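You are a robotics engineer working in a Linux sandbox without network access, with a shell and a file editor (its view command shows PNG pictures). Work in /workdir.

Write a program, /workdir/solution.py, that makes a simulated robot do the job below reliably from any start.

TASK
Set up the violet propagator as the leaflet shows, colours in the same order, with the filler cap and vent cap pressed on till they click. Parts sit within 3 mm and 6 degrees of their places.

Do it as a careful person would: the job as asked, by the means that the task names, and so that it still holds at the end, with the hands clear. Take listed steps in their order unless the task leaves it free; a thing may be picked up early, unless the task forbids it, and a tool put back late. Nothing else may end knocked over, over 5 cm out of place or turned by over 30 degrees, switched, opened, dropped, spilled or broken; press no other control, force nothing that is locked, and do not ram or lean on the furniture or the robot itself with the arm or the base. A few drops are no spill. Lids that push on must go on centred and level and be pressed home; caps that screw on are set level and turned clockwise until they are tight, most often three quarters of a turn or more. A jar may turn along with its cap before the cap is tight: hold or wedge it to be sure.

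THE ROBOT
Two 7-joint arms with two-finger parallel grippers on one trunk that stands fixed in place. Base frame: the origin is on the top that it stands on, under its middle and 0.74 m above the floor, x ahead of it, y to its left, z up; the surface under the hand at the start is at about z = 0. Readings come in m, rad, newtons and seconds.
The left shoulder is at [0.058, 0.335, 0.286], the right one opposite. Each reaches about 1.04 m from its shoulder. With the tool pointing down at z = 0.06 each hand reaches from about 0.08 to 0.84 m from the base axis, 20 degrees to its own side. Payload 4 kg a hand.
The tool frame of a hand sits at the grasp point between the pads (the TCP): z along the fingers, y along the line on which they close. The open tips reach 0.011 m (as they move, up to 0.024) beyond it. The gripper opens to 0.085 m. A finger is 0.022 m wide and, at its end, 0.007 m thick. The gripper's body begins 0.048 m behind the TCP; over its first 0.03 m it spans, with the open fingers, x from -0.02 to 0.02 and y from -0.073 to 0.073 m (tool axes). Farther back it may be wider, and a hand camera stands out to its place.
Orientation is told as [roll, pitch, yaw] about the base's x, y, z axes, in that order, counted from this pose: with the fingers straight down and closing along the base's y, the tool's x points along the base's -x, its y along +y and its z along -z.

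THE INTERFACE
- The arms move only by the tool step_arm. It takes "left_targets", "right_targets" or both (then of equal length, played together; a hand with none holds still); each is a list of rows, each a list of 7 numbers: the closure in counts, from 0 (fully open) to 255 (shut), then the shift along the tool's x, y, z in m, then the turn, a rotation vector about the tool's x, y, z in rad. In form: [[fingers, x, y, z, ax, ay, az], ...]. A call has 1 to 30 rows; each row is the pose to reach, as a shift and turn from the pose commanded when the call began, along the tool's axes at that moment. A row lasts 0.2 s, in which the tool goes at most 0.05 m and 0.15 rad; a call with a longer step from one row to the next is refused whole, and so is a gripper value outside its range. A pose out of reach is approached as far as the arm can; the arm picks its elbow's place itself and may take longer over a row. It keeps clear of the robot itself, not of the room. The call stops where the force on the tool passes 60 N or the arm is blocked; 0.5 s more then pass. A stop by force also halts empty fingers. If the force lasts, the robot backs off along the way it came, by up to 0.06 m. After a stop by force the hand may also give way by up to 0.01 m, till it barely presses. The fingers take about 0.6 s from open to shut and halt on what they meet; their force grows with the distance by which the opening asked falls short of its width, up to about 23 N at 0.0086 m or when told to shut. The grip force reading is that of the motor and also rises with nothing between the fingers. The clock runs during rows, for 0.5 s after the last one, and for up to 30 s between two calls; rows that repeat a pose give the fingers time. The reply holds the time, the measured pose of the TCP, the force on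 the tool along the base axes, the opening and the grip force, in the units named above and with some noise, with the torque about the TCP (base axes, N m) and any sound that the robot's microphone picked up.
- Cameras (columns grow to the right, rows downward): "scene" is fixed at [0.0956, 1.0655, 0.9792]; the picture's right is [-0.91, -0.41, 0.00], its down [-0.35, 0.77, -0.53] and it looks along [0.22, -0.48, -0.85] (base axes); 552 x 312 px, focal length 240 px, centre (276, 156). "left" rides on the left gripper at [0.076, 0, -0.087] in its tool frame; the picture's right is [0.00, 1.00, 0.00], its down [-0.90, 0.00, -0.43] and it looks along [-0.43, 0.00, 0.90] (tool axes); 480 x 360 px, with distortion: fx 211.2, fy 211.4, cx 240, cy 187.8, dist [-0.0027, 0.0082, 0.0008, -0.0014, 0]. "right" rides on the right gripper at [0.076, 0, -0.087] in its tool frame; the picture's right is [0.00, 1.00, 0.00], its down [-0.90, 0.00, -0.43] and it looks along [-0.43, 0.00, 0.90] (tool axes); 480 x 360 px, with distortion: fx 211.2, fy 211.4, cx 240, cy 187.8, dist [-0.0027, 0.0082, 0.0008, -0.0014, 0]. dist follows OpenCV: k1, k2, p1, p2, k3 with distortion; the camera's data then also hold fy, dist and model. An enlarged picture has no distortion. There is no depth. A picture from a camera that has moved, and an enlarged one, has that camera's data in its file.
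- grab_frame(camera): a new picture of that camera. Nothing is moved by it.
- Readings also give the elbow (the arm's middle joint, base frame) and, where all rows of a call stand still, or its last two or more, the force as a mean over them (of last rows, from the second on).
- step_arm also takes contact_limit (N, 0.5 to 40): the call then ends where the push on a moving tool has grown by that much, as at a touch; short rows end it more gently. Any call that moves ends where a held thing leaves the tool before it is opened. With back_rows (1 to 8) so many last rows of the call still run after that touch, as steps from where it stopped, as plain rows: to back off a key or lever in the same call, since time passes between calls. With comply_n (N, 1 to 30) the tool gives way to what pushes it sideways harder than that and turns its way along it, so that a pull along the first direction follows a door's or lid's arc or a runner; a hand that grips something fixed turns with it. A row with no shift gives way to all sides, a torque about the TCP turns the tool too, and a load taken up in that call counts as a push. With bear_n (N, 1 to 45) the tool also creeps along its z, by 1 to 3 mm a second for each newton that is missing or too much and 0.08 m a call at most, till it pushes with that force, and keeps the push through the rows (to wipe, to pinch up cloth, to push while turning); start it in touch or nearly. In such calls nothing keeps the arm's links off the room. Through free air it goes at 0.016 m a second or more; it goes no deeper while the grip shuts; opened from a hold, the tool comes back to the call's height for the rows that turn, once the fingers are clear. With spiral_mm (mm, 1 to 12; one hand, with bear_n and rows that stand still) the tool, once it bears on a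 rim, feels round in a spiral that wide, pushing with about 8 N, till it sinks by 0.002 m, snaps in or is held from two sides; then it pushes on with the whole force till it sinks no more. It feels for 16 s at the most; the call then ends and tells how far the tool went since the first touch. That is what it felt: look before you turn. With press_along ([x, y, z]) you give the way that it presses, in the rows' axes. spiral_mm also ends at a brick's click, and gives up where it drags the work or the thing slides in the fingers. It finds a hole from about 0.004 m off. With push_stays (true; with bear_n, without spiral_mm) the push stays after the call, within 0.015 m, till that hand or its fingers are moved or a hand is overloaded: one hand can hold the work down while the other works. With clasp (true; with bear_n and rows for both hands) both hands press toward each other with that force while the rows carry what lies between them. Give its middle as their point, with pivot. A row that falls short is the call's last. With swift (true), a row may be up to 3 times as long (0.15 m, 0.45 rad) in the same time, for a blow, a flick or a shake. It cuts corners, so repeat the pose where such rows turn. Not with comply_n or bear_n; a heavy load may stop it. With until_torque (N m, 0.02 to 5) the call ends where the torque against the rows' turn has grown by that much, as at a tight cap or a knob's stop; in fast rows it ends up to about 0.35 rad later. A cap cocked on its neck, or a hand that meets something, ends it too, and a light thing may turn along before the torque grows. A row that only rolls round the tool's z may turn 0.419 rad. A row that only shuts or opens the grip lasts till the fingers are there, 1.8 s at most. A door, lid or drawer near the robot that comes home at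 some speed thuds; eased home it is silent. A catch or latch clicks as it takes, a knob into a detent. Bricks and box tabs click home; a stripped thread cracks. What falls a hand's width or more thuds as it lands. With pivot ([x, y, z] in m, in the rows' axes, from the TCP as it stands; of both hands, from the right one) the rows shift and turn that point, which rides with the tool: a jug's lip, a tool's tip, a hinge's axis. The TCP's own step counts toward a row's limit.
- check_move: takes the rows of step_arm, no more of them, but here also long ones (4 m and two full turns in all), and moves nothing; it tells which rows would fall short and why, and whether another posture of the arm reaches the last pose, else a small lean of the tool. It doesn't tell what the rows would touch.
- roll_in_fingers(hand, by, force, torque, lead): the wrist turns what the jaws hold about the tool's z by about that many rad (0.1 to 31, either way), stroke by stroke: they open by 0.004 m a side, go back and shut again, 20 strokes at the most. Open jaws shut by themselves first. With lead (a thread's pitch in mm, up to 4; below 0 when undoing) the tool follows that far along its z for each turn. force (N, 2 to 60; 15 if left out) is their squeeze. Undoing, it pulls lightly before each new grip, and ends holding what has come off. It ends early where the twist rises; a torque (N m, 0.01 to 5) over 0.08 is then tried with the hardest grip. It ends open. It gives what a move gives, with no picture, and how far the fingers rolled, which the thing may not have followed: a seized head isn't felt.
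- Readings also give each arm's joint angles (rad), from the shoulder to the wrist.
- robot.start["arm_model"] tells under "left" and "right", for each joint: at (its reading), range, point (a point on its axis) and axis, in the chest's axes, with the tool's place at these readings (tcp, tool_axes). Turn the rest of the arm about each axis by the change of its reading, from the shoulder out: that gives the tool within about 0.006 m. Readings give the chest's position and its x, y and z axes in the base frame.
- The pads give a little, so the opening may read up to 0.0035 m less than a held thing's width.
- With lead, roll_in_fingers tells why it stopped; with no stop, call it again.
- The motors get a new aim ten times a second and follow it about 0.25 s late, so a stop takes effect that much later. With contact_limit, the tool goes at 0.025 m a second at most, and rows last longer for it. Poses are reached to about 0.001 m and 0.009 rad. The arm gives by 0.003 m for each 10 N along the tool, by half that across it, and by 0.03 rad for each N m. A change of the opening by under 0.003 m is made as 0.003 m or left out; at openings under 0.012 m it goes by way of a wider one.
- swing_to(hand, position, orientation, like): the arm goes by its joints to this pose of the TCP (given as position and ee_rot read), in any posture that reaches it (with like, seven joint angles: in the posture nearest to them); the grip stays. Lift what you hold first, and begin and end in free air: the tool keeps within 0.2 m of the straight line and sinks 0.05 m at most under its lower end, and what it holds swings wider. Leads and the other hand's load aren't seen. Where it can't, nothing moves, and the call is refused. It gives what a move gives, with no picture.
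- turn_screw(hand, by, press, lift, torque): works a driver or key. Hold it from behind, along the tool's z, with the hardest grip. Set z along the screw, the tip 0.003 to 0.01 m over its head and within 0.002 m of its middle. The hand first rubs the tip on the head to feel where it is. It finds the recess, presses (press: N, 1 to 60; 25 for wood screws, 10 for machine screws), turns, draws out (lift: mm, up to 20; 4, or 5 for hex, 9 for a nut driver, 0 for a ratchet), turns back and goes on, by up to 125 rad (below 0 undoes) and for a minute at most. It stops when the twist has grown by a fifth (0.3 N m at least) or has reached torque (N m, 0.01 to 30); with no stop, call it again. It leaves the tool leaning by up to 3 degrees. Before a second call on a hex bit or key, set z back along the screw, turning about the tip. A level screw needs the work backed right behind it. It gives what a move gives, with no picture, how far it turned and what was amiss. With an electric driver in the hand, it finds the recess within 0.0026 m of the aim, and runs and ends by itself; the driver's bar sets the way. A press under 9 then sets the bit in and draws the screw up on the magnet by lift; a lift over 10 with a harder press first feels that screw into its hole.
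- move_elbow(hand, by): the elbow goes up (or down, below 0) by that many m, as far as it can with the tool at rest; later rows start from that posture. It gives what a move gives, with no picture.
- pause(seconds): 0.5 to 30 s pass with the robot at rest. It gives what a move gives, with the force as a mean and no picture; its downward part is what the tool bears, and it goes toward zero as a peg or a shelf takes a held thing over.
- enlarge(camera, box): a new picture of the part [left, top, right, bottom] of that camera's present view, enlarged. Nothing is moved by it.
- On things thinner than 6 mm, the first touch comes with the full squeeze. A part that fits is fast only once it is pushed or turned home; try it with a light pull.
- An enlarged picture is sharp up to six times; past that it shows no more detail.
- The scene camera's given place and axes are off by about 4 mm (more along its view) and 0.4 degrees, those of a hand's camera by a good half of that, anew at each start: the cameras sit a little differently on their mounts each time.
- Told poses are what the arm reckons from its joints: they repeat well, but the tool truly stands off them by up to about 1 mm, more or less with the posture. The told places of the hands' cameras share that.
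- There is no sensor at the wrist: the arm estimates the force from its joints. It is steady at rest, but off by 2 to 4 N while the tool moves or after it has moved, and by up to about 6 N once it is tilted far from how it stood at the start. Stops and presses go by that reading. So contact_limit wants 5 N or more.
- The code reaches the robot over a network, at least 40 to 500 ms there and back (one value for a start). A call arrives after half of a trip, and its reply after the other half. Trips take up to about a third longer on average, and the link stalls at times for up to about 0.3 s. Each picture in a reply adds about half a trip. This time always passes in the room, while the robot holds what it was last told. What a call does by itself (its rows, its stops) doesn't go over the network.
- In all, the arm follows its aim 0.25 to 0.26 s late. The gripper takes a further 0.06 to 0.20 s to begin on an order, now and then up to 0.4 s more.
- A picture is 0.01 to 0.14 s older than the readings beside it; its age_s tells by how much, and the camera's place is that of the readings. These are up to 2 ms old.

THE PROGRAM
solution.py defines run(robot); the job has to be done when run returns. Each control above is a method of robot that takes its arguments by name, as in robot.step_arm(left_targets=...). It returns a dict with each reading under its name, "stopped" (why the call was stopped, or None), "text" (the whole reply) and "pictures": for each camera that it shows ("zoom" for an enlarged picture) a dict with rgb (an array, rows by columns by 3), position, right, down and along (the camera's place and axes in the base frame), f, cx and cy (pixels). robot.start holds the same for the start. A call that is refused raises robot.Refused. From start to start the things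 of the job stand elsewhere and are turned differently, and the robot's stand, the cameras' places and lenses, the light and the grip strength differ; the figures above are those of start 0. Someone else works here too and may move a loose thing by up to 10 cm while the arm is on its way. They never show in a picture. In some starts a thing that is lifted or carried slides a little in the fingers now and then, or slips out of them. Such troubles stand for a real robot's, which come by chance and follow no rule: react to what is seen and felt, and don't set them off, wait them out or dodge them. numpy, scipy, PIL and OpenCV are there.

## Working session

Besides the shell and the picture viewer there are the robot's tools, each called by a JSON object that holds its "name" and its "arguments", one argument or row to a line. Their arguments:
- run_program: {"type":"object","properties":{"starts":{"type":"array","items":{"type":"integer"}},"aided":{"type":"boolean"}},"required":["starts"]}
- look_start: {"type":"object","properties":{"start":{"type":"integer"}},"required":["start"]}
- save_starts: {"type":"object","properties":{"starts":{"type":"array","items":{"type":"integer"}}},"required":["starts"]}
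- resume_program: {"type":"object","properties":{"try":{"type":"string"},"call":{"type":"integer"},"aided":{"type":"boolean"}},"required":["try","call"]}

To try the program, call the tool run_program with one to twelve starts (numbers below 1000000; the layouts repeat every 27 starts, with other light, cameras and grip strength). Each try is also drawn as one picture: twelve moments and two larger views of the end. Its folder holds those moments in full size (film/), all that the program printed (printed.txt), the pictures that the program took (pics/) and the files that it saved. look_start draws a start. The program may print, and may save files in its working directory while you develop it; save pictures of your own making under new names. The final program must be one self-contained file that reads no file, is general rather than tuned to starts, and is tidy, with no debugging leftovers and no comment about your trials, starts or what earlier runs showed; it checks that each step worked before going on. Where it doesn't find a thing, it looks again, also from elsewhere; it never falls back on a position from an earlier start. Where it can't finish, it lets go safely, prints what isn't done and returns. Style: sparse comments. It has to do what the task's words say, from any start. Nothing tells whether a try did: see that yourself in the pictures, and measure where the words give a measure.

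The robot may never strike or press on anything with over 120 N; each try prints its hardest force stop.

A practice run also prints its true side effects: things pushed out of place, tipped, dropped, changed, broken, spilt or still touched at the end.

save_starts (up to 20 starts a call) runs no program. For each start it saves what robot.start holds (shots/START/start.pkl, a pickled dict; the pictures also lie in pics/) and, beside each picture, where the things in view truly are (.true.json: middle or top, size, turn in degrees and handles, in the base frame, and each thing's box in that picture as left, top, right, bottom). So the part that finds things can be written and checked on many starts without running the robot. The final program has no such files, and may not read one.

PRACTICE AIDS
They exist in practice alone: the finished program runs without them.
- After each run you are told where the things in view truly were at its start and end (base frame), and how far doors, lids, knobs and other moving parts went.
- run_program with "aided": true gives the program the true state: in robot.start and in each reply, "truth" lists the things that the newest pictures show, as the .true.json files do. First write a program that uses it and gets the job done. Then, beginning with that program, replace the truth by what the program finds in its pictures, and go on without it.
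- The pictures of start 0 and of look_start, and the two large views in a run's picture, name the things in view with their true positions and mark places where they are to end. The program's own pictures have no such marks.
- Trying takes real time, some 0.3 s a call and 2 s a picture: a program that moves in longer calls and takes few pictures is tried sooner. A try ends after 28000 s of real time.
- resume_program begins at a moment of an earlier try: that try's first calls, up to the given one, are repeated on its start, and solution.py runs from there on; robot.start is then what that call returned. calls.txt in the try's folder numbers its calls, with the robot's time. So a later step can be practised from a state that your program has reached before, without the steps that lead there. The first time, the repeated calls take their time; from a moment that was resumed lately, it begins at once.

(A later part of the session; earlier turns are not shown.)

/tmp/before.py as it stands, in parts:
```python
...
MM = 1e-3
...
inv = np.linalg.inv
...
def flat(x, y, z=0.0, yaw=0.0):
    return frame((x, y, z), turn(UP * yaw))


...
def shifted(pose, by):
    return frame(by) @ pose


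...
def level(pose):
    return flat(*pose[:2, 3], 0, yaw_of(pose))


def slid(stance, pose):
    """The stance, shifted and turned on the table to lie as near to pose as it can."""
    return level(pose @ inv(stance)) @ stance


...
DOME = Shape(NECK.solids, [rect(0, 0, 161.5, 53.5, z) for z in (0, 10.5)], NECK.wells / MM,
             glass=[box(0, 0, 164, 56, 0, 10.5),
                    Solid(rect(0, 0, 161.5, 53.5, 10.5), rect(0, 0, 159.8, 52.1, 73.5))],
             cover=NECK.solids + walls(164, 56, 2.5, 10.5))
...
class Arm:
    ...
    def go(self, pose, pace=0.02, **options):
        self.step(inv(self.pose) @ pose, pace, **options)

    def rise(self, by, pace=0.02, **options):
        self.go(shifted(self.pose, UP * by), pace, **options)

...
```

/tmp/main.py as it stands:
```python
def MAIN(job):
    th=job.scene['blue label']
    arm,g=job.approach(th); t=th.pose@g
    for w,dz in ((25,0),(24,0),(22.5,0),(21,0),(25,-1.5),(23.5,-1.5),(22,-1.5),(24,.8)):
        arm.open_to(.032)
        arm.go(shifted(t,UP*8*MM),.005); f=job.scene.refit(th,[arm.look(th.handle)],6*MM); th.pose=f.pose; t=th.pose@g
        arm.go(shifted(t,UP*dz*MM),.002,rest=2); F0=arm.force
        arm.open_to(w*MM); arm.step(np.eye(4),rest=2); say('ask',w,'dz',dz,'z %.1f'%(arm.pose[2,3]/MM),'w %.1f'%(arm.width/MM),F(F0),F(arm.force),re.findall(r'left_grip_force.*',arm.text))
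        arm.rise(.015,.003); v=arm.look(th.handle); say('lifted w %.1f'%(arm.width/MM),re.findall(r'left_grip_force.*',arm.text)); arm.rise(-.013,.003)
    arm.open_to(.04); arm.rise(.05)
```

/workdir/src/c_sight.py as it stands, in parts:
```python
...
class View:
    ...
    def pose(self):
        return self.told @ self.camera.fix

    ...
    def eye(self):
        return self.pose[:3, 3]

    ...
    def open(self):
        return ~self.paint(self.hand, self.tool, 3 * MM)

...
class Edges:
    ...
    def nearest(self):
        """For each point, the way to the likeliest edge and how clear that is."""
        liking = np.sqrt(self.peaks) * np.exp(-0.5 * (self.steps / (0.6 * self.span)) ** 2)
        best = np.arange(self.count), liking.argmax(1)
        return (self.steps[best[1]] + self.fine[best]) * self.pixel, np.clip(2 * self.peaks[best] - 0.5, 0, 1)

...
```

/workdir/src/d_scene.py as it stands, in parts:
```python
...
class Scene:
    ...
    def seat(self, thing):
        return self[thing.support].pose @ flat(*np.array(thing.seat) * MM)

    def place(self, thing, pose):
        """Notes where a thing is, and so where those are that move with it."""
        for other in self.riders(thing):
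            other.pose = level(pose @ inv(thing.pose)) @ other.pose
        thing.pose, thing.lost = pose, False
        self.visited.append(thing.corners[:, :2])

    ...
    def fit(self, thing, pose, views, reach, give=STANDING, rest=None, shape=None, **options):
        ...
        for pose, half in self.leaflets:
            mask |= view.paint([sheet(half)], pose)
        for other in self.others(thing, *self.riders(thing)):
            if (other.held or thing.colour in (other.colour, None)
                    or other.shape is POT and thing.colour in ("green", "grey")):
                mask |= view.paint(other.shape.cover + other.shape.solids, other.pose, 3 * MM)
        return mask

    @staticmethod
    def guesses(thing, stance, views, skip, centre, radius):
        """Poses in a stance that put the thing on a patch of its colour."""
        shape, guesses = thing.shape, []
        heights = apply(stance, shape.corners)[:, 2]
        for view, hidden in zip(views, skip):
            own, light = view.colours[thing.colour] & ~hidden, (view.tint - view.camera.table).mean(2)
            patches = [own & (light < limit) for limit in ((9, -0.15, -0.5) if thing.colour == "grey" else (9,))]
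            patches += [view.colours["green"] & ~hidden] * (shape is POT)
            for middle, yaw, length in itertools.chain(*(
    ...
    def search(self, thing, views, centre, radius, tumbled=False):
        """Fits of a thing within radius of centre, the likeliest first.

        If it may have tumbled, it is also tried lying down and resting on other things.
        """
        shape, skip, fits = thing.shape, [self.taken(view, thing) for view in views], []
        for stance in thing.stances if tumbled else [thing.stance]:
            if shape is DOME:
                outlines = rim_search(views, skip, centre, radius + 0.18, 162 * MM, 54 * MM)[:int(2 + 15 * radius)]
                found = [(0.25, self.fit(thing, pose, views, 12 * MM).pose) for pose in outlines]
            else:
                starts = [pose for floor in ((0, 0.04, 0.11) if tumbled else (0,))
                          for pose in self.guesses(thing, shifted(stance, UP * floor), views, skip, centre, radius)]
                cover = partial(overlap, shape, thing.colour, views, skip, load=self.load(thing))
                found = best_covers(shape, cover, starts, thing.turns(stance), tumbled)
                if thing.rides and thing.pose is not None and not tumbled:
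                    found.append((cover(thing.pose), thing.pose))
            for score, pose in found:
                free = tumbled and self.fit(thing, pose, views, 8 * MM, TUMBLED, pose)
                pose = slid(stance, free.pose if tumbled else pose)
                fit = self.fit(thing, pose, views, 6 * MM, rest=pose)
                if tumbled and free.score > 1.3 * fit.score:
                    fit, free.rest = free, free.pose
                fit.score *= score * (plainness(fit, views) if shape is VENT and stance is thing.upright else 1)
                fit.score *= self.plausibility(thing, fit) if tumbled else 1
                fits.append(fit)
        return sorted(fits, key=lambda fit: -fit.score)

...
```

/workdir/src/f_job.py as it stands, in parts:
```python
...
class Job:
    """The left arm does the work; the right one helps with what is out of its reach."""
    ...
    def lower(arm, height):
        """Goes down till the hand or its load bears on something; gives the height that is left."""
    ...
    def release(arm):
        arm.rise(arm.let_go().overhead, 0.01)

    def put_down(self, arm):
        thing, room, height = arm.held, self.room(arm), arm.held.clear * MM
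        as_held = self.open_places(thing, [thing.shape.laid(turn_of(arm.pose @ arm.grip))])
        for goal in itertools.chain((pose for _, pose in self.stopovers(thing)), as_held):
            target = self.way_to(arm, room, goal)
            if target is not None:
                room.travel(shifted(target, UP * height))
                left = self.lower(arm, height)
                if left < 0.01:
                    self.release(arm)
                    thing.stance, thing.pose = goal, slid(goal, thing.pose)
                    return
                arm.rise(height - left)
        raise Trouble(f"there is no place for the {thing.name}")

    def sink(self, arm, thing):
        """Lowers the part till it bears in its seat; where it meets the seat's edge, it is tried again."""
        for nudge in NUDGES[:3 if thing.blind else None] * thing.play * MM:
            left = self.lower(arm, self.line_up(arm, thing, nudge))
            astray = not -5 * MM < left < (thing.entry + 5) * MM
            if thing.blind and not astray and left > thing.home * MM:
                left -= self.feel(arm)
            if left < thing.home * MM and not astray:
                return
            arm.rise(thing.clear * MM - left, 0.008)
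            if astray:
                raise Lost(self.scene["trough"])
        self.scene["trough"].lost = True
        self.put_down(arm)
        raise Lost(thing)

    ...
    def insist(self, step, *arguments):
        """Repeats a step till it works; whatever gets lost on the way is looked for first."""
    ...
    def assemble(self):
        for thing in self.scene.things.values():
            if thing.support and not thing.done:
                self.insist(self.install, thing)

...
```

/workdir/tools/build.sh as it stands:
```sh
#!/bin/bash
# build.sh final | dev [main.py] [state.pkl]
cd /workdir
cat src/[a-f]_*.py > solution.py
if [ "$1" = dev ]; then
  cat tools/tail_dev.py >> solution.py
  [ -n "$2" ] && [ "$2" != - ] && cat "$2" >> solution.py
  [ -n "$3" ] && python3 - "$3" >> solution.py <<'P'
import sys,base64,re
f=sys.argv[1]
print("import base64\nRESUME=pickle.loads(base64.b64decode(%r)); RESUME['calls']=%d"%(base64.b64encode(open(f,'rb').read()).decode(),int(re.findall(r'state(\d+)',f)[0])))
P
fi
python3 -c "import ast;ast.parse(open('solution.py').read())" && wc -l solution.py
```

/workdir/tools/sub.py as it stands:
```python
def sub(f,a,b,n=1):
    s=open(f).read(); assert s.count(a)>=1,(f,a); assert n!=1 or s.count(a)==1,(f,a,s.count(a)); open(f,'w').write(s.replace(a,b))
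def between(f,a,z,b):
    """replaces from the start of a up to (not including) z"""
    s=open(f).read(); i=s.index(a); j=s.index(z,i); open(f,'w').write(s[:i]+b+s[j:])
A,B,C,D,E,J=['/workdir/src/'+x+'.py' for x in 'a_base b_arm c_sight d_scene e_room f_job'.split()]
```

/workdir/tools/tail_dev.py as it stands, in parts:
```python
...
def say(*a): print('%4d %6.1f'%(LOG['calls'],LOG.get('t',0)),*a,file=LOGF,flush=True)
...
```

{"name": "run_program", "arguments": {
  "starts": [166,172,173,174]
}}

```text
start 166: the program ran to its end; ended at 2556 s after 926 calls; force stops 0; side effects: none; picture: runs/038_start166/film.png
truly, at the start (base frame, m): water trough middle [0.307, 0.647, 0.024], turned -90.0 degrees; pot holder middle [0.222, 0.92, 0.034], turned 3.0 degrees; pink pot middle [0.154, 0.376, 0.037], turned 88.0 degrees; pink plant label middle [0.332, 0.296, 0.03], turned -81.0 degrees; blue pot middle [0.468, 0.323, 0.037], turned -23.0 degrees; blue plant label middle [0.32, 0.375, 0.03], turned -81.0 degrees; yellow pot middle [0.146, 0.653, 0.037], turned -4.0 degrees; yellow plant label middle [0.338, 0.256, 0.03], turned -81.0 degrees; purple pot middle [0.202, 0.289, 0.037], turned -63.0 degrees; purple plant label middle [0.325, 0.335, 0.03], turned -81.0 degrees; clear dome middle [0.17, 1.086, 0.048], turned 167.0 degrees; filler cap middle [0.192, 0.819, 0.008], turned 47.0 degrees; vent cap middle [0.01, 0.656, 0.007], turned 63.0 degrees; propagator leaflet middle [0.486, 0.614, 0.133], turned -89.0 degrees; hanger hook middle [0.295, 0.115, 0.071], turned -90.0 degrees; hook block middle [0.295, 0.115, 0.01], turned -90.0 degrees
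truly, at the end (base frame, m): water trough middle [0.312, 0.644, 0.024], turned -88.0 degrees; pot holder middle [0.314, 0.644, 0.038], turned -88.0 degrees; pink pot middle [0.324, 0.762, 0.048], turned -104.0 degrees; pink plant label middle [0.273, 0.761, 0.066], turned -88.0 degrees; blue pot middle [0.326, 0.692, 0.048], turned 43.0 degrees; blue plant label middle [0.278, 0.69, 0.066], turned -88.0 degrees; yellow pot middle [0.329, 0.597, 0.048], turned -29.0 degrees; yellow plant label middle [0.279, 0.595, 0.066], turned -89.0 degrees; purple pot middle [0.331, 0.527, 0.048], turned 34.0 degrees; purple plant label middle [0.283, 0.524, 0.066], turned -88.0 degrees; clear dome middle [0.31, 0.643, 0.09], turned 92.0 degrees; filler cap middle [0.28, 0.643, 0.052], turned 78.0 degrees; vent cap middle [0.01, 0.656, 0.007], turned 63.0 degrees; nectar dish middle [0.25, -0.27, 0.048], turned -90.0 degrees
Trying again: the blue label is not where it was.
Trying again: the dome is not where it was.
Trying again: the dome is nowhere to be seen.
Trying again: the dome is nowhere to be seen.
Trying again: the dome is nowhere to be seen.
Trying again: the dome is nowhere to be seen.
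Trying again: the dome is nowhere to be seen.
Trying again: the dome is nowhere to be seen.
Trying again: the dome is nowhere to be seen.
Trying again: the dome is nowhere to be seen.
Trying again: the dome is nowhere to be seen.
Trying again: the dome is nowhere to be seen.
Trying again: the dome is nowhere to be seen.
Not in place: dome, vent cap.

start 172: the program ran to its end; ended at 655 s after 344 calls; force stops 0; side effects: none; picture: runs/038_start172/film.png
truly, at the start (base frame, m): water trough middle [0.34, 0.527, 0.024], turned -89.0 degrees; pot holder middle [0.307, 0.838, 0.034], turned 0.0 degrees; pink pot middle [0.223, 0.553, 0.037], turned -76.0 degrees; pink plant label middle [0.249, 0.237, 0.03], turned -67.0 degrees; blue pot middle [0.374, 0.092, 0.037], turned 27.0 degrees; blue plant label middle [0.218, 0.311, 0.03], turned -67.0 degrees; yellow pot middle [0.249, 0.123, 0.037], turned -167.0 degrees; yellow plant label middle [0.264, 0.2, 0.03], turned -67.0 degrees; purple pot middle [0.144, 0.422, 0.037], turned 83.0 degrees; purple plant label middle [0.232, 0.274, 0.03], turned -67.0 degrees; clear dome middle [0.217, 0.969, 0.048], turned -179.0 degrees; filler cap middle [0.144, 0.563, 0.008], turned -176.0 degrees; vent cap middle [0.053, 0.754, 0.007], turned 113.0 degrees; hanger hook middle [0.295, 0.015, 0.071], turned -90.0 degrees; hook block middle [0.295, 0.015, 0.01], turned -90.0 degrees; label stand middle [0.241, 0.255, 0.011], turned -67.0 degrees
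truly, at the end (base frame, m): water trough middle [0.34, 0.527, 0.024], turned -89.0 degrees; pot holder middle [0.34, 0.526, 0.038], turned -90.0 degrees; pink pot middle [0.354, 0.645, 0.048], turned -82.0 degrees; pink plant label middle [0.304, 0.644, 0.066], turned -90.0 degrees; blue pot middle [0.354, 0.574, 0.048], turned 103.0 degrees; blue plant label middle [0.302, 0.574, 0.066], turned 90.0 degrees; yellow pot middle [0.354, 0.478, 0.048], turned -110.0 degrees; yellow plant label middle [0.303, 0.476, 0.066], turned 91.0 degrees; purple pot middle [0.354, 0.408, 0.048], turned -33.0 degrees; purple plant label middle [0.305, 0.408, 0.066], turned 90.0 degrees; clear dome middle [0.34, 0.527, 0.088], turned -89.0 degrees; filler cap middle [0.306, 0.526, 0.052], turned 150.0 degrees; vent cap middle [0.34, 0.527, 0.134], turned -27.0 degrees; feeder leaflet middle [0.514, -0.29, 0.133], turned -90.0 degrees; nectar dish middle [0.25, -0.37, 0.048], turned -90.0 degrees
The propagator is set up.

start 173: the program ran to its end; ended at 711 s after 342 calls; force stops 0; side effects: none; picture: runs/038_start173/film.png
truly, at the start (base frame, m): water trough middle [0.279, 0.532, 0.024], turned -4.0 degrees; pot holder middle [0.284, 0.833, 0.034], turned 7.0 degrees; pink pot middle [0.301, 0.312, 0.037], turned -143.0 degrees; pink plant label middle [0.393, 0.272, 0.03], turned -83.0 degrees; blue pot middle [0.252, 0.16, 0.037], turned -48.0 degrees; blue plant label middle [0.383, 0.352, 0.03], turned -83.0 degrees; yellow pot middle [0.254, 0.409, 0.037], turned -60.0 degrees; yellow plant label middle [0.397, 0.233, 0.03], turned -83.0 degrees; purple pot middle [0.448, 0.165, 0.037], turned 176.0 degrees; purple plant label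 middle [0.387, 0.312, 0.03], turned -83.0 degrees; clear dome middle [0.337, 1.049, 0.048], turned -172.0 degrees; filler cap middle [0.27, 0.667, 0.008], turned -144.0 degrees; vent cap middle [0.358, 0.672, 0.007], turned 52.0 degrees; propagator leaflet middle [0.581, 0.6, 0.133], turned -90.0 degrees; hanger hook middle [0.345, 0.065, 0.071], turned -90.0 degrees; label stand middle [0.39, 0.292, 0.011], turned -83.0 degrees
truly, at the end (base frame, m): water trough middle [0.278, 0.53, 0.024], turned -4.0 degrees; pot holder middle [0.278, 0.532, 0.038], turned -4.0 degrees; pink pot middle [0.161, 0.553, 0.048], turned -68.0 degrees; pink plant label middle [0.158, 0.504, 0.066], turned -3.0 degrees; blue pot middle [0.231, 0.548, 0.048], turned -52.0 degrees; blue plant label middle [0.228, 0.499, 0.066], turned -4.0 degrees; yellow pot middle [0.326, 0.543, 0.048], turned -40.0 degrees; yellow plant label middle [0.324, 0.493, 0.066], turned -4.0 degrees; purple pot middle [0.396, 0.539, 0.048], turned -131.0 degrees; purple plant label middle [0.393, 0.488, 0.066], turned -3.0 degrees; clear dome middle [0.279, 0.531, 0.088], turned -4.0 degrees; filler cap middle [0.276, 0.498, 0.052], turned -167.0 degrees; vent cap middle [0.279, 0.531, 0.134], turned 77.0 degrees; nectar dish middle [0.3, -0.32, 0.048], turned -90.0 degrees
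The propagator is set up.

start 174: the program ran to its end; ended at 935 s after 405 calls; force stops 0; side effects: none; picture: runs/038_start174/film.png
truly, at the start (base frame, m): water trough middle [0.317, 0.059, 0.024], turned -134.0 degrees; pot holder middle [0.455, 0.272, 0.034], turned -41.0 degrees; pink pot middle [-0.036, -0.095, 0.037], turned -160.0 degrees; pink plant label middle [0.101, -0.208, 0.03], turned -138.0 degrees; blue pot middle [0.053, -0.147, 0.037], turned -90.0 degrees; blue plant label middle [0.16, -0.155, 0.03], turned -138.0 degrees; yellow pot middle [0.206, -0.395, 0.037], turned 105.0 degrees; yellow plant label middle [0.071, -0.235, 0.03], turned -138.0 degrees; purple pot middle [-0.019, -0.242, 0.037], turned 132.0 degrees; purple plant label middle [0.13, -0.181, 0.03], turned -138.0 degrees; clear dome middle [0.627, 0.299, 0.048], turned -46.0 degrees; filler cap middle [0.172, 0.057, 0.008], turned -91.0 degrees; vent cap middle [0.261, 0.219, 0.007], turned -15.0 degrees; propagator leaflet middle [0.433, -0.138, 0.133], turned -140.0 degrees; label stand middle [0.115, -0.194, 0.011], turned -138.0 degrees
truly, at the end (base frame, m): water trough middle [0.319, 0.061, 0.024], turned -134.0 degrees; pot holder middle [0.318, 0.062, 0.038], turned -134.0 degrees; pink pot middle [0.411, 0.137, 0.048], turned 142.0 degrees; pink plant label middle [0.375, 0.172, 0.066], turned -135.0 degrees; blue pot middle [0.363, 0.086, 0.048], turned -65.0 degrees; blue plant label middle [0.326, 0.121, 0.066], turned -134.0 degrees; yellow pot middle [0.294, 0.017, 0.048], turned -90.0 degrees; yellow plant label middle [0.258, 0.054, 0.066], turned -134.0 degrees; purple pot middle [0.246, -0.032, 0.048],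 turned 39.0 degrees; purple plant label middle [0.21, 0.003, 0.066], turned -135.0 degrees; clear dome middle [0.32, 0.06, 0.088], turned 46.0 degrees; filler cap middle [0.294, 0.085, 0.052], turned -65.0 degrees; vent cap middle [0.32, 0.06, 0.134], turned -62.0 degrees; propagator leaflet middle [0.434, -0.139, 0.133], turned -140.0 degrees
Trying again: no hand can get at the vent cap.
Trying again: the vent cap is not where it was.
The propagator is set up.
```

```bash
cd /workdir; cat tools/dg.sh; L=runs/038_start166/log.txt; n=$(grep -n "PLAN dome" $L | head -1 | cut -d: -f1); sed -n "$n,\$p" $L | sed -E 's/ +/ /g' | cut -c1-190 | head -75
```

```text
#!/bin/bash
# dg.sh RUN FROM_REGEX n [regex]
grep -E "${4:-STOP|GAVE|Error|REFUSED|PRINT|SEEK|search|FUMBLE|PUT_DOWN|PLAN|measure|LEFT}" /workdir/runs/$1/log.txt | awk '!(/search/ && $1==p){print} /search/{p=$1}' | sed -E 's/ +/ /g; s/Trying again: //' | cut -c1-125 | sed -n "/$2/,\$p" | head -$3
 323 691.7 PLAN dome left hold 0 yaw -104 pitch 17 inpart 17 0.3s
 329 703.3 measure#394 dome score 0.44 sup 0.76 col 1.00 at [169.3,1084.7,0.3] 167.2 tilt 0 chg [1.5,2.9,-0.9][-0.,-0.,0.8]
 331 711.9 l step_arm {'contact_limit': 8} moved [-1.9,-0.3,-28.4] z 103.2 F [0.,1.4,1.] w 53.1 
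 332 711.9 fit#413 dome sup 0.81 col 1.00 at [169.2,1084.5,0.2] 167.1 chg [0.,0.2,-0.1][0.1,0.,-0.1] 
 333 714.0 l step_arm {} moved [0.,0.,0.3] z 103.5 F [-0.4,0.6,0.6] w 32.8 
 335 715.7 fit#414 dome sup 0.75 col 1.00 at [168.6,1084.7,35.4] 167.2 chg [-0.3,0.1,0.5][0.4,0.4,0.1] 
 335 715.7 fit#415 dome sup 0.74 col 1.00 at [168.6,1084.7,35.4] 167.2 chg [-0.3,0.,0.6][0.3,0.4,0.1] 
 335 715.7 GRIP dome [0.5,-0.2,-0.4] [-0.3,-0.4,-0.2]
 335 715.7 STATE after take dome
 343 724.4 fit#416 dome sup 0.86 col 1.00 at [307.8,645.3,110.9] 91.0 chg [0.,-0.5,0.2][-0.4,0.,-0.1] seat [1.5,0.2,70.6][0.1,0.6,-179.9]
 343 724.4 fit#417 dome sup 0.86 col 1.00 at [307.8,645.3,110.9] 91.0 chg [0.,-0.5,0.2][-0.4,0.,-0.1] seat [1.5,0.2,70.6][0.1,0.6,-179.9]
 343 724.4 GRIP dome [-0.,-0.,-0.2] [-0.,0.4,0.1]
 343 724.4 measure#418 trough score 0.52 sup 0.81 col 1.00 at [308.,646.2,0.4] -89.0 tilt 0 chg [0.6,0.5,0.1][0.1,0.1,0.1]
 343 724.4 fit#427 trough sup 0.84 col 1.00 at [308.,646.3,0.4] -89.0 chg [-0.1,-0.,0.][-0.,-0.1,0.] 
 348 734.9 l step_arm {'contact_limit': 6} moved [-0.2,0.,-2.3] z 149.6 F [-0.6,0.5,0.3] w 32.8 TOUCH7
 348 734.9 LEFT 7.3 of 9.6 dome
 349 744.1 l step_arm {'bear_n': 10, 'spiral_mm': 5, 'press_along': [-0.3002931752092616, 0.002861536565393827, 0.95384266025966]} moved [0.3,-3.8,-5.8] z 143.8 F [0.5,2.5,0.3] w 32.8 stoppe
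 353 747.2 fit#428 dome sup 0.85 col 1.00 at [310.7,642.3,42.8] 91.7 chg [-4.,-2.7,2.4][-1.9,0.1,0.7] seat [4.,2.7,2.4][0.1,2.9,-179.2]
 356 751.5 fit#429 dome sup 0.85 col 1.00 at [311.3,641.4,43.3] 91.7 chg [-4.9,-3.2,2.9][-2.1,-0.,0.8] seat [4.9,3.2,2.9][-0.,3.3,-179.2]
 356 751.5 SEAT dome False
 356 751.5 PRINT Trying again: the dome is not where it was.
 356 751.5 SEEK dome
 358 754.3 search#437 dome score 0.00 sup 0.25 col 1.00 at [89.,611.6,0.] 91.4 tilt 0 
 358 754.3 search#445 dome score 0.00 sup 0.20 col 1.00 at [91.2,566.6,-0.] 91.8 tilt 0 
 360 760.3 search#465 dome score 0.01 sup 0.28 col 1.00 at [365.8,238.1,-0.] 97.5 tilt 0 
 360 760.3 search#455 dome score 0.00 sup 0.25 col 1.00 at [90.,611.1,0.] 92.0 tilt 0 
 362 769.7 search#480 dome score 0.00 sup 0.30 col 1.00 at [268.1,238.2,5.] 87.9 tilt 5 free
 362 769.7 search#475 dome score 0.00 sup 0.18 col 1.00 at [89.8,611.1,0.] 91.8 tilt 0 
 388 818.4 SWEEP 11
 388 818.4 search#-1 dome score 0.01 sup 0.39 col 1.00 at [-247.6,-550.9,12.2] 2.4 tilt 3 free
 388 818.4 search#-1 dome score 0.01 sup 0.32 col 1.00 at [224.6,21.,0.] 91.5 tilt 0 
 395 856.3 search#501 dome score 0.02 sup 0.42 col 1.00 at [-87.4,-976.6,0.4] -179.9 tilt 0 
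 395 856.3 search#491 dome score 0.02 sup 0.40 col 1.00 at [-24.,-976.5,0.6] 0.1 tilt 0 
 397 859.5 search#512 dome score 0.02 sup 0.58 col 1.00 at [-188.3,-967.2,10.] -5.1 tilt 5 free
 397 859.5 search#509 dome score 0.02 sup 0.40 col 1.00 at [-23.7,-976.,1.] 0.1 tilt 0 
 404 884.1 search#529 dome score 0.02 sup 0.39 col 1.00 at [340.5,-262.9,-0.] 93.0 tilt 0 
 404 884.1 search#533 dome score 0.00 sup 0.24 col 1.00 at [262.8,35.3,0.] 95.7 tilt 0 
 406 890.5 search#545 dome score 0.01 sup 0.28 col 1.00 at [-37.7,-125.2,0.] 96.1 tilt 0 
 406 890.5 search#546 dome score 0.00 sup 0.26 col 1.00 at [229.5,-117.1,5.7] 95.6 tilt 3 free
 408 899.7 search#568 dome score 0.01 sup 0.36 col 1.00 at [-14.5,-184.,4.1] 86.8 tilt 3 free
 408 899.7 search#567 dome score 0.00 sup 0.26 col 1.00 at [-38.1,-126.5,-0.] 96.4 tilt 0 
 410 906.3 search#591 dome score 0.01 sup 0.32 col 1.00 at [-206.2,-310.9,0.] 90.5 tilt 0 
 410 906.3 search#583 dome score 0.00 sup 0.21 col 1.00 at [-70.4,-124.9,-0.] 90.4 tilt 0 
 412 911.5 search#605 dome score 0.00 sup 0.24 col 1.00 at [-137.7,-596.8,-0.] 89.1 tilt 0 
 412 911.5 search#608 dome score 0.00 sup 0.32 col 1.00 at [-244.8,-483.4,-2.7] -0.8 tilt 2 free
 415 928.0 search#616 dome score 0.00 sup 0.20 col 1.00 at [-34.9,-180.6,2.8] 89.6 tilt 3 free
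 415 928.0 search#619 dome score 0.00 sup 0.17 col 1.00 at [-83.9,-139.8,-0.] 100.5 tilt 0 
 415 928.0 PRINT Trying again: the dome is nowhere to be seen.
 415 928.0 SEEK dome
 418 939.8 search#636 dome score 0.00 sup 0.19 col 1.00 at [82.4,598.7,1.] 92.3 tilt 2 free
 418 939.8 search#634 dome score 0.00 sup 0.19 col 1.00 at [82.1,629.5,1.3] 93.1 tilt 3 free
 421 947.2 search#663 dome score 0.01 sup 0.30 col 1.00 at [413.9,254.4,0.] 100.9 tilt 0 
 421 947.2 search#661 dome score 0.00 sup 0.20 col 1.00 at [403.2,1063.,0.] 89.1 tilt 0 
 424 962.0 search#670 dome score 0.00 sup 0.19 col 1.00 at [87.6,593.,5.1] 92.9 tilt 2 free
 424 962.0 search#672 dome score 0.00 sup 0.18 col 1.00 at [84.5,621.7,3.9] 91.1 tilt 2 free
 436 987.0 SWEEP 5
 436 987.0 search#697 dome score 0.02 sup 0.43 col 1.00 at [231.6,-139.3,0.] 92.4 tilt 0 
 436 987.0 search#717 dome score 0.01 sup 0.30 col 1.00 at [262.5,-35.3,-0.] 95.6 tilt 0 
 441 1009.1 search#741 dome score 0.01 sup 0.31 col 1.00 at [221.9,-16.4,-0.] 92.9 tilt 0 
 441 1009.1 search#735 dome score 0.01 sup 0.30 col 1.00 at [230.8,-128.7,0.] 101.7 tilt 0 
 443 1016.7 search#757 dome score 0.01 sup 0.29 col 1.00 at [224.8,-125.,-0.] 96.1 tilt 0 
 443 1016.7 search#758 dome score 0.00 sup 0.40 col 1.00 at [351.2,-570.9,7.] 88.4 tilt 5 free
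 446 1030.1 search#767 dome score 0.00 sup 0.25 col 1.00 at [87.4,193.8,-0.] 98.0 tilt 0 
 446 1030.1 search#777 dome score 0.00 sup 0.24 col 1.00 at [223.1,-45.7,-0.] 95.0 tilt 0 
 448 1036.7 search#785 dome score 0.01 sup 0.31 col 1.00 at [231.7,-47.8,-0.] 96.4 tilt 0 
 448 1036.7 search#789 dome score 0.00 sup 0.27 col 1.00 at [226.9,-189.,-0.] 93.3 tilt 0 
 450 1044.0 search#810 dome score 0.00 sup 0.26 col 1.00 at [233.3,-173.7,4.3] 93.8 tilt 2 free
 450 1044.0 search#805 dome score 0.00 sup 0.25 col 1.00 at [225.7,-52.5,-0.] 91.8 tilt 0 
 452 1053.4 search#831 dome score 0.00 sup 0.25 col 1.00 at [220.5,21.4,0.] 92.7 tilt 0 
 452 1053.4 search#820 dome score 0.00 sup 0.34 col 1.00 at [94.3,113.3,1.1] 95.3 tilt 5 free
 457 1076.0 search#844 dome score 0.02 sup 0.51 col 1.00 at [-520.7,481.8,-1.] 22.8 tilt 2 free
 457 1076.0 search#847 dome score 0.01 sup 0.29 col 1.00 at [-539.8,573.6,0.] 14.0 tilt 0 
 458 1082.8 PRINT Trying again: the dome is nowhere to be seen.
 458 1082.8 SEEK dome
 460 1086.0 search#864 dome score 0.00 sup 0.34 col 1.00 at [192.9,242.1,-0.6] 100.2 tilt 2 free
```

View /workdir/runs/038_start166/film.png

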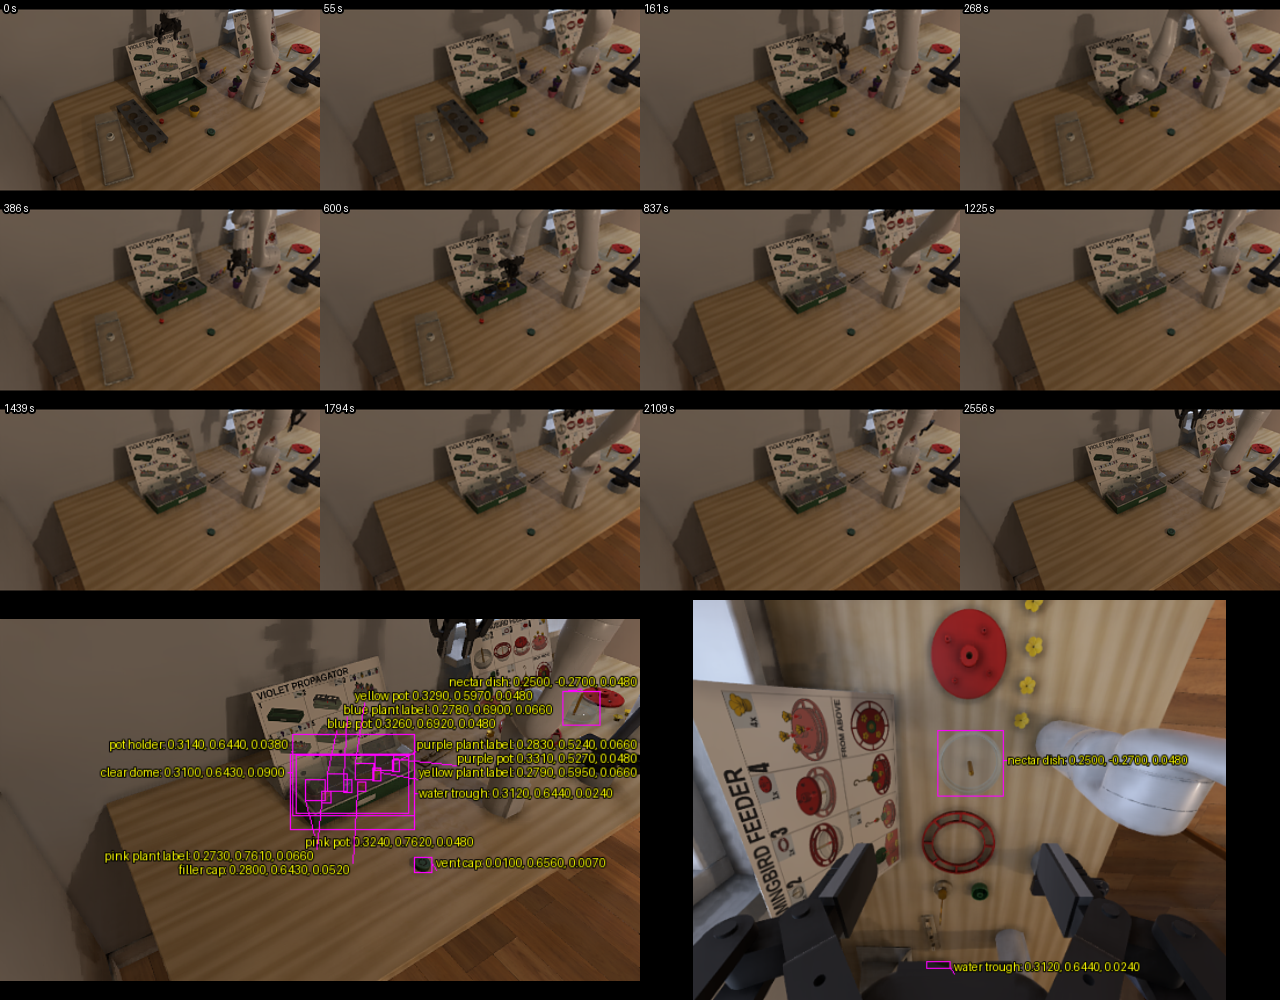

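```bash
cd /workdir; for d in $(ls -d runs/0[23]*); do [ -f $d/log.txt ] && grep -E "LEFT .* dome|spiral|SEAT dome|fit#[0-9]+ dome .* seat " $d/log.txt | awk -v d=$d '/LEFT/{s=s" L"$4} /spiral/{if(s!="" && !done){match($0,/moved \[[^]]*\]/); s=s" SP"substr($0,RSTART+6,RLENGTH-6)}} /fit#/{match($0,/chg .* seat/); f=substr($0,RSTART+4,RLENGTH-9)} /SEAT dome/{print substr(d,6),s,f,$5; s=""; done=($5=="True")}'; done; grep -E "349 +744.1" runs/038_start166/log.txt | cut -c150-420;  grep -E "measure#[0-9]+ (holder|trough)|fit#[0-9]+ holder" runs/038_start166/log.txt | tail -n 6 | sed -E 's/ +/ /g' | cut -c1-190
```

```text
020_start4  L1.0 [0.5,0.5,0.8][0.2,0.2,-0.1]  True
021_start115  L7.4 L6.4 L9.1 L1.3 [-0.2,0.9,0.5][-0.1,0.2,-0.1]  True
021_start121  L1.1 [-0.,-0.3,0.4][-0.2,-0.1,0.1]  True
022_start120  L0.8 [0.1,-0.1,0.5][-0.4,-0.1,-0.]  True
022_start122  L7.7 L1.5 [-0.2,0.4,0.6][0.1,0.2,0.]  True
022_start130  L6.8 L0.7 [0.1,-0.2,0.7][0.3,-0.1,-0.3]  True
029_start147  L8.6 L0.6 [-0.3,0.2,0.4][-0.3,-0.1,-0.]  True
029_start148  L0.9 [0.7,-0.3,0.8][-0.3,-0.1,0.1]  True
029_start149  L9.0 L1.1 [-0.8,0.1,0.7][0.,-0.,0.1]  True
029_start150  L7.3 L7.0 L8.8 L1.1 [-0.,0.3,0.4][-0.3,0.,-0.1]  True
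029_start151  L4.7 L8.0 L7.5 L8.7 L7.6 L1.4 [0.,-1.5,0.5][-0.9,-0.,-0.]  True
029_start152  L1.2 [0.5,0.5,0.5][0.1,-0.1,-0.1]  True
031_start149  L0.7 L9.1 SP[-1.6,-1.2,-8.6] [-1.3,-1.1,0.7][-0.1,0.2,0.1]  True
032_start155  L0.8 [0.3,-0.1,0.6][0.2,-0.1,-0.]  True
032_start156  L0.8 [-0.,-0.1,0.4][-0.2,0.,0.]  True
033_start163  L9.0 SP[-3.4,-3.6,-6.6] [2.9,-0.2,0.5][-0.2,-0.,0.]  True
036_start168  L7.7 SP[-4.,-3.4,-7.3] [2.7,-3.4,0.8][-0.4,-0.5,0.4]  True
037_start171  L1.0 [-0.3,-0.4,0.6][0.,0.2,0.1]  True
038_start166  L7.3 SP[0.3,-3.8,-5.8] [-4.9,-3.2,2.9][-2.1,-0.,0.8]  False
038_start172  L1.0 [0.,0.3,0.3][0.3,0.,-0.]  True
038_start173  L11.2 SP[-1.7,-2.1,-6.5] L1.2 [-0.5,0.2,0.6][0.3,0.1,0.]  True
038_start174  L8.2 SP[2.2,1.7,-7.9] [-1.9,0.2,0.6][-0.4,-0.1,-0.1]  True
.8,-5.8] z 143.8 F [0.5,2.5,0.3] w 32.8 stopped in row 3 (left hand): it sank and bears again, or is held from two sides; the commanded pose is now the measured one
 297 641.4 fit#366 holder sup 0.83 col 1.00 at [306.2,647.1,4.3] -88.9 chg [-0.1,-0.3,0.][0.,-0.,-0.] seat [-0.,-0.3,0.][0.1,-0.,-0.]
 301 649.1 fit#367 holder sup 0.80 col 1.00 at [306.2,647.1,4.2] -88.9 chg [0.1,-0.,-0.1][-0.,0.,-0.] seat [0.1,-0.,-0.1][0.,-0.,-0.]
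 317 671.4 measure#375 holder score 0.48 sup 0.79 col 0.98 at [307.4,646.7,4.3] -89.1 tilt 0 chg [0.3,1.2,0.1][0.1,-0.,-0.2]
 317 671.4 fit#390 holder sup 0.77 col 0.99 at [307.4,646.8,4.1] -89.1 chg [-0.1,0.,-0.2][-0.1,0.1,0.] seat [-0.,-0.,-0.2][0.1,0.,0.]
 319 681.2 fit#393 holder sup 0.87 col 0.95 at [307.5,646.7,4.3] -89.1 chg [0.1,0.1,0.1][-0.,-0.,0.] seat [0.1,0.1,-0.][0.1,0.,0.]
 343 724.4 measure#418 trough score 0.52 sup 0.81 col 1.00 at [308.,646.2,0.4] -89.0 tilt 0 chg [0.6,0.5,0.1][0.1,0.1,0.1]
```

```bash
cd /workdir; cp -r src v/src_0035; python3 - <<'P'
exec(open('/workdir/tools/sub.py').read())
between(J,'''    @staticmethod
    def feel(arm):''','''    @staticmethod
    def press(arm):''','''    def feel(self, arm, height):
        """Feels about on a rim till the load sinks in; gives the height that is left."""
        floor = arm.pose[2, 3] - height
        arm.step(np.eye(4), rest=2, bear_n=10, spiral_mm=5, press_along=(-arm.pose[2, :3]).tolist())
        arm.rise(3 * MM)
        return self.lower(arm, arm.pose[2, 3] - floor)

    def shuffle(self, arm, height):
        """Inside the trough's rim, tries the dome against each wall till it clears the holder's edge."""
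        floor, axes = arm.pose[2, 3] - height, self.scene["trough"].pose[:3, :3]
        for step in ((0, 2.5, 1), (0, -5, 1), (2.5, 2.5, 1), (-5, 0, 1)):
            if 2.2 * MM < height < 6.5 * MM:
                arm.go(shifted(arm.pose, axes @ step * MM))
                height = self.lower(arm, arm.pose[2, 3] - floor)
        return height

''')
sub(J,"""                left -= self.feel(arm)
""","""                left = self.feel(arm, left)
            if thing.shape is DOME:
                left = self.shuffle(arm, left)
""")
sub(J,"NUDGES[:3 if thing.blind else None]","NUDGES[:4 if thing.blind else None]")
sub(J,"""        self.release(arm)
        if thing.clicks and not arm.clicked:""","""        self.release(arm)
        if thing.shape is DOME:
            drawn_along = level(thing.pose @ inv(thing.nearest(scene.seat(thing))))
            scene.place(scene["trough"], drawn_along @ scene["trough"].pose)
        if thing.clicks and not arm.clicked:""")
sub(D,"""                found = [(0.25, self.fit(thing, pose, views, 12 * MM).pose) for pose in outlines]
""","""                found = [(0.25, self.fit(thing, pose, views, 12 * MM).pose) for pose in outlines]
                if tumbled and thing.pose is not None:
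                    found.append((0.25, slid(flat(0, 0, (thing.seat[2] + thing.entry / 2) * MM), thing.pose)))
""")
P
ls runs/038_start166/state3*; grep -E "^(33[5-9]|34[0-9]|35[0-7]) " runs/038_start166/calls.txt | cut -c1-90 | tail -n 14; grep -E "PLAN|PRINT|SEEK|search|measure.*vent|PUT_DOWN|LEFT.*vent|STOP|heard" runs/038_start174/log.txt | sed -E 's/ +/ /g' | cut -c1-150 | tail -n 22; tools/build.sh dev - runs/038_start166/state335.pkl
```

```text
runs/038_start166/state301.pkl
runs/038_start166/state312.pkl
runs/038_start166/state323.pkl
runs/038_start166/state335.pkl
344 731.0 s step_arm
345 731.2 s enlarge
346 732.4 s step_arm
347 732.6 s enlarge
348 734.9 s step_arm
349 744.1 s step_arm
350 745.6 s step_arm
351 747.2 s step_arm
352 747.5 s enlarge
353 747.8 s enlarge
354 751.5 s swing_to
355 751.7 s enlarge
356 752.1 s enlarge
357 754.3 s swing_to
 318 709.1 PLAN dome left hold 0 yaw 45 pitch -0 inpart 0 0.3s
 347 769.6 PRINT Trying again: no hand can get at the vent cap.
 347 769.6 SEEK vent cap
 349 801.6 search#408 vent cap score 0.49 sup 0.92 col 0.82 at [260.5,219.9,-0.] 159.1 tilt 0 
 353 812.8 search#409 vent cap score 0.29 sup 0.72 col 0.88 at [260.3,220.,-0.1] 160.9 tilt 0 
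 356 824.1 search#410 vent cap score 0.35 sup 0.76 col 0.89 at [260.1,220.3,0.1] 159.0 tilt 0 
 356 824.1 PLAN vent cap left hold 0 yaw -66 pitch 9 inpart 9 2.0s
 360 836.5 measure#411 vent cap score 0.49 sup 0.80 col 0.91 at [260.7,220.5,0.3] 157.1 tilt 0 chg [-0.5,-0.4,0.2][-0.,0.,-1.9]
 368 849.8 STOP step_arm [262.5,217.7,123.4] [262.3,218.2,126.3] w 43.6
 369 849.8 PRINT Trying again: the vent cap is not where it was.
 369 849.8 SEEK vent cap
 372 853.2 search#418 vent cap score 0.70 sup 0.94 col 0.94 at [254.4,229.9,0.1] -178.7 tilt 0 
 372 853.2 search#416 vent cap score 0.66 sup 0.92 col 0.93 at [254.4,229.9,0.1] -176.9 tilt 0 
 377 874.5 search#428 vent cap score 0.23 sup 0.64 col 0.95 at [254.5,229.3,0.2] 179.6 tilt 0 
 377 874.5 search#435 vent cap score 0.20 sup 0.66 col 0.94 at [255.6,230.2,14.] 61.9 tilt 167 free
 379 879.5 search#438 vent cap score 0.25 sup 0.66 col 0.95 at [254.5,229.3,0.3] 40.7 tilt 0 
 379 879.5 search#445 vent cap score 0.10 sup 0.49 col 0.94 at [255.1,230.2,14.1] 48.2 tilt 175 free
 379 879.5 PLAN vent cap left hold 0 yaw -154 pitch -26 inpart 26 2.0s
 386 901.3 measure#447 vent cap score 0.74 sup 0.92 col 0.88 at [254.6,228.9,0.3] 40.4 tilt 0 chg [-0.2,-0.4,0.][0.1,0.1,-0.3]
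 399 921.6 LEFT 0.7 of 14.5 vent cap
 400 924.5 l step_arm {'contact_limit': 30} moved [-0.3,0.1,-1.] z 160.9 F [-3.6,2.1,24.9] w 36.9 heard: snap
 405 935.3 PRINT The propagator is set up.
2134 solution.py
```

{"name": "resume_program", "arguments": {
  "try": "038_start166",
  "call": 335
}}

```text
start 166: the program ran to its end; ended at 784 s after 39 calls; force stops 0; side effects: none; picture: runs/039_start166/film.png
truly, at the start (base frame, m): water trough middle [0.307, 0.647, 0.024], turned -90.0 degrees; pot holder middle [0.222, 0.92, 0.034], turned 3.0 degrees; pink pot middle [0.154, 0.376, 0.037], turned 88.0 degrees; pink plant label middle [0.332, 0.296, 0.03], turned -81.0 degrees; blue pot middle [0.468, 0.323, 0.037], turned -23.0 degrees; blue plant label middle [0.32, 0.375, 0.03], turned -81.0 degrees; yellow pot middle [0.146, 0.653, 0.037], turned -4.0 degrees; yellow plant label middle [0.338, 0.256, 0.03], turned -81.0 degrees; purple pot middle [0.202, 0.289, 0.037], turned -63.0 degrees; purple plant label middle [0.325, 0.335, 0.03], turned -81.0 degrees; clear dome middle [0.17, 1.086, 0.048], turned 167.0 degrees; filler cap middle [0.192, 0.819, 0.008], turned 47.0 degrees; vent cap middle [0.01, 0.656, 0.007], turned 63.0 degrees; propagator leaflet middle [0.486, 0.614, 0.133], turned -89.0 degrees; hanger hook middle [0.295, 0.115, 0.071], turned -90.0 degrees; hook block middle [0.295, 0.115, 0.01], turned -90.0 degrees
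truly, at the end (base frame, m): water trough middle [0.308, 0.647, 0.024], turned -90.0 degrees; pot holder middle [0.308, 0.648, 0.038], turned -89.0 degrees; pink pot middle [0.32, 0.767, 0.048], turned -103.0 degrees; pink plant label middle [0.271, 0.766, 0.066], turned -88.0 degrees; blue pot middle [0.321, 0.697, 0.048], turned 40.0 degrees; blue plant label middle [0.271, 0.698, 0.066], turned -89.0 degrees; yellow pot middle [0.322, 0.601, 0.048], turned -27.0 degrees; yellow plant label middle [0.273, 0.598, 0.066], turned -89.0 degrees; purple pot middle [0.324, 0.531, 0.048], turned 39.0 degrees; purple plant label middle [0.272, 0.53, 0.066], turned -89.0 degrees; clear dome middle [0.308, 0.647, 0.088], turned 91.0 degrees; filler cap middle [0.274, 0.648, 0.052], turned 77.0 degrees; vent cap middle [0.308, 0.647, 0.134], turned 12.0 degrees; nectar dish middle [0.25, -0.27, 0.048], turned -90.0 degrees
The propagator is set up.
```

```bash
cd /workdir; sed -E 's/ +/ /g' runs/039_start166/log.txt | cut -c1-170 | head -22
```

```text
 336 717.5 l step_arm {} moved [-0.4,-0.2,30.1] z 168.0 F [-0.4,-1.,-1.7] w 32.8 
 343 724.2 fit#0 dome sup 0.85 col 1.00 at [307.6,645.5,110.3] 90.9 chg [0.,-0.5,0.1][-0.4,0.,-0.1] seat [1.3,0.,70.][0.,0.5,-180.]
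 343 724.2 fit#1 dome sup 0.85 col 1.00 at [307.6,645.5,110.3] 90.9 chg [0.,-0.5,0.1][-0.4,0.,-0.1] seat [1.3,0.,70.][0.,0.5,-180.]
 343 724.2 GRIP dome [-0.1,-0.,-0.2] [-0.,0.4,0.1]
 343 724.2 measure#2 trough score 0.52 sup 0.80 col 1.00 at [307.7,646.3,0.1] -89.1 tilt 0 chg [0.4,0.2,-0.2][0.1,0.,0.]
 343 724.2 fit#11 trough sup 0.84 col 1.00 at [307.7,646.4,0.1] -89.1 chg [-0.,0.,0.][-0.,-0.,0.] 
 348 736.0 l step_arm {'contact_limit': 6} moved [-0.1,-0.4,-8.8] z 143.8 F [-0.9,0.5,1.1] w 32.8 TOUCH11
 348 736.0 LEFT 1.6 of 10.4 dome
 352 739.1 fit#12 dome sup 0.84 col 1.00 at [307.3,645.7,41.1] 90.8 chg [-1.5,0.1,1.][0.2,0.,-0.1] seat [1.5,-0.1,1.][-0.,0.3,179.9]
 352 739.1 SEAT dome True
 352 739.1 STATE after set_in dome
 352 739.1 PLAN vent cap left hold 0 yaw -86 pitch -9 inpart 9 1.7s
 357 749.5 measure#13 vent cap score 0.64 sup 0.88 col 0.85 at [10.,654.8,0.6] 155.1 tilt 0 chg [0.2,0.5,-0.2][0.1,-0.2,1.5]
 359 753.8 l step_arm {'contact_limit': 8} moved [-0.1,-0.3,-20.8] z 27.9 F [-0.2,0.4,0.3] w 57.6 
 360 753.8 fit#14 vent cap sup 0.90 col 0.83 at [10.,654.9,0.7] 155.8 chg [-0.,-0.1,0.1][0.,0.,0.7] 
 361 756.1 l step_arm {} moved [0.,0.1,0.2] z 28.1 F [-0.3,0.5,0.3] w 38.1 
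 363 757.9 fit#15 vent cap sup 0.86 col 0.83 at [9.5,654.6,35.6] 155.7 chg [0.3,0.1,0.3][-0.1,-0.1,-0.1] 
 363 757.9 fit#16 vent cap sup 0.85 col 0.82 at [9.5,654.6,35.6] 156.1 chg [0.3,0.1,0.3][-0.1,-0.1,0.4] 
 363 757.9 GRIP vent cap [0.,-0.2,-0.3] [0.1,0.1,0.1]
 363 757.9 STATE after take vent cap
 367 763.2 fit#17 vent cap sup 0.79 col 0.84 at [306.5,643.9,186.1] 105.8 chg [-0.,0.1,-3.9][-0.,-0.2,-0.] seat [-1.7,0.7,58.8][0.2,-0.2,15.]
 367 763.2 fit#18 vent cap sup 0.80 col 0.84 at [306.4,643.8,185.8] 105.7 chg [-0.1,0.3,-4.1][0.2,-0.2,-0.1] seat [-1.9,0.9,58.5][0.5,-0.1,14.9]
```

```bash
cd /workdir; cat > v/m3.py <<'P'
def MAIN(job):
    dome=job.scene['dome']; old=Job.line_up; bias=[]
    def line_up(s,arm,thing,nudge):
        b=bias.pop(0) if bias and thing is dome else (0,0)
        say('BIAS',b); return old(s,arm,thing,nudge+np.array(b)*MM)
    Job.line_up=line_up
    for b in [(0,3),(0,-3),(3,0),(-3,2),(-2,-2.5),(2,2.5)]:
        bias[:]=[b]; dome.done=False
        job.insist(job.install,dome)
    sink=Job.sink
    def bad(s,arm,thing):
        Job.sink=sink; s.lower(arm,old(s,arm,thing,np.array([3,7])*MM))
    Job.sink=bad; dome.done=False
    job.assemble()
P
tools/build.sh dev v/m3.py runs/038_start166/state335.pkl
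```

```text
2148 solution.py
```

{"name": "resume_program", "arguments": {
  "try": "038_start166",
  "call": 335
}}

```text
start 166: the program ran to its end; ended at 1420 s after 354 calls; force stops 0; side effects: none; picture: runs/040_start166/film.png
truly, at the start (base frame, m): water trough middle [0.307, 0.647, 0.024], turned -90.0 degrees; pot holder middle [0.222, 0.92, 0.034], turned 3.0 degrees; pink pot middle [0.154, 0.376, 0.037], turned 88.0 degrees; pink plant label middle [0.332, 0.296, 0.03], turned -81.0 degrees; blue pot middle [0.468, 0.323, 0.037], turned -23.0 degrees; blue plant label middle [0.32, 0.375, 0.03], turned -81.0 degrees; yellow pot middle [0.146, 0.653, 0.037], turned -4.0 degrees; yellow plant label middle [0.338, 0.256, 0.03], turned -81.0 degrees; purple pot middle [0.202, 0.289, 0.037], turned -63.0 degrees; purple plant label middle [0.325, 0.335, 0.03], turned -81.0 degrees; clear dome middle [0.17, 1.086, 0.048], turned 167.0 degrees; filler cap middle [0.192, 0.819, 0.008], turned 47.0 degrees; vent cap middle [0.01, 0.656, 0.007], turned 63.0 degrees; propagator leaflet middle [0.486, 0.614, 0.133], turned -89.0 degrees; hanger hook middle [0.295, 0.115, 0.071], turned -90.0 degrees; hook block middle [0.295, 0.115, 0.01], turned -90.0 degrees
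truly, at the end (base frame, m): water trough middle [0.307, 0.635, 0.024], turned -90.0 degrees; pot holder middle [0.306, 0.636, 0.038], turned -90.0 degrees; pink pot middle [0.322, 0.754, 0.048], turned -99.0 degrees; pink plant label middle [0.273, 0.754, 0.066], turned -90.0 degrees; blue pot middle [0.32, 0.684, 0.048], turned 45.0 degrees; blue plant label middle [0.269, 0.685, 0.066], turned -90.0 degrees; yellow pot middle [0.32, 0.589, 0.048], turned -27.0 degrees; yellow plant label middle [0.268, 0.588, 0.066], turned -90.0 degrees; purple pot middle [0.319, 0.518, 0.048], turned 34.0 degrees; purple plant label middle [0.267, 0.518, 0.066], turned -90.0 degrees; clear dome middle [0.307, 0.635, 0.088], turned 90.0 degrees; filler cap middle [0.272, 0.636, 0.052], turned 76.0 degrees; vent cap middle [0.307, 0.635, 0.134], turned 0.0 degrees; nectar dish middle [0.25, -0.27, 0.048], turned -90.0 degrees
Trying again: the dome is not where it was.
Trying again: the dome is not where it was.
Trying again: the dome is not where it was.
Trying again: the dome is not where it was.
The propagator is set up.
```

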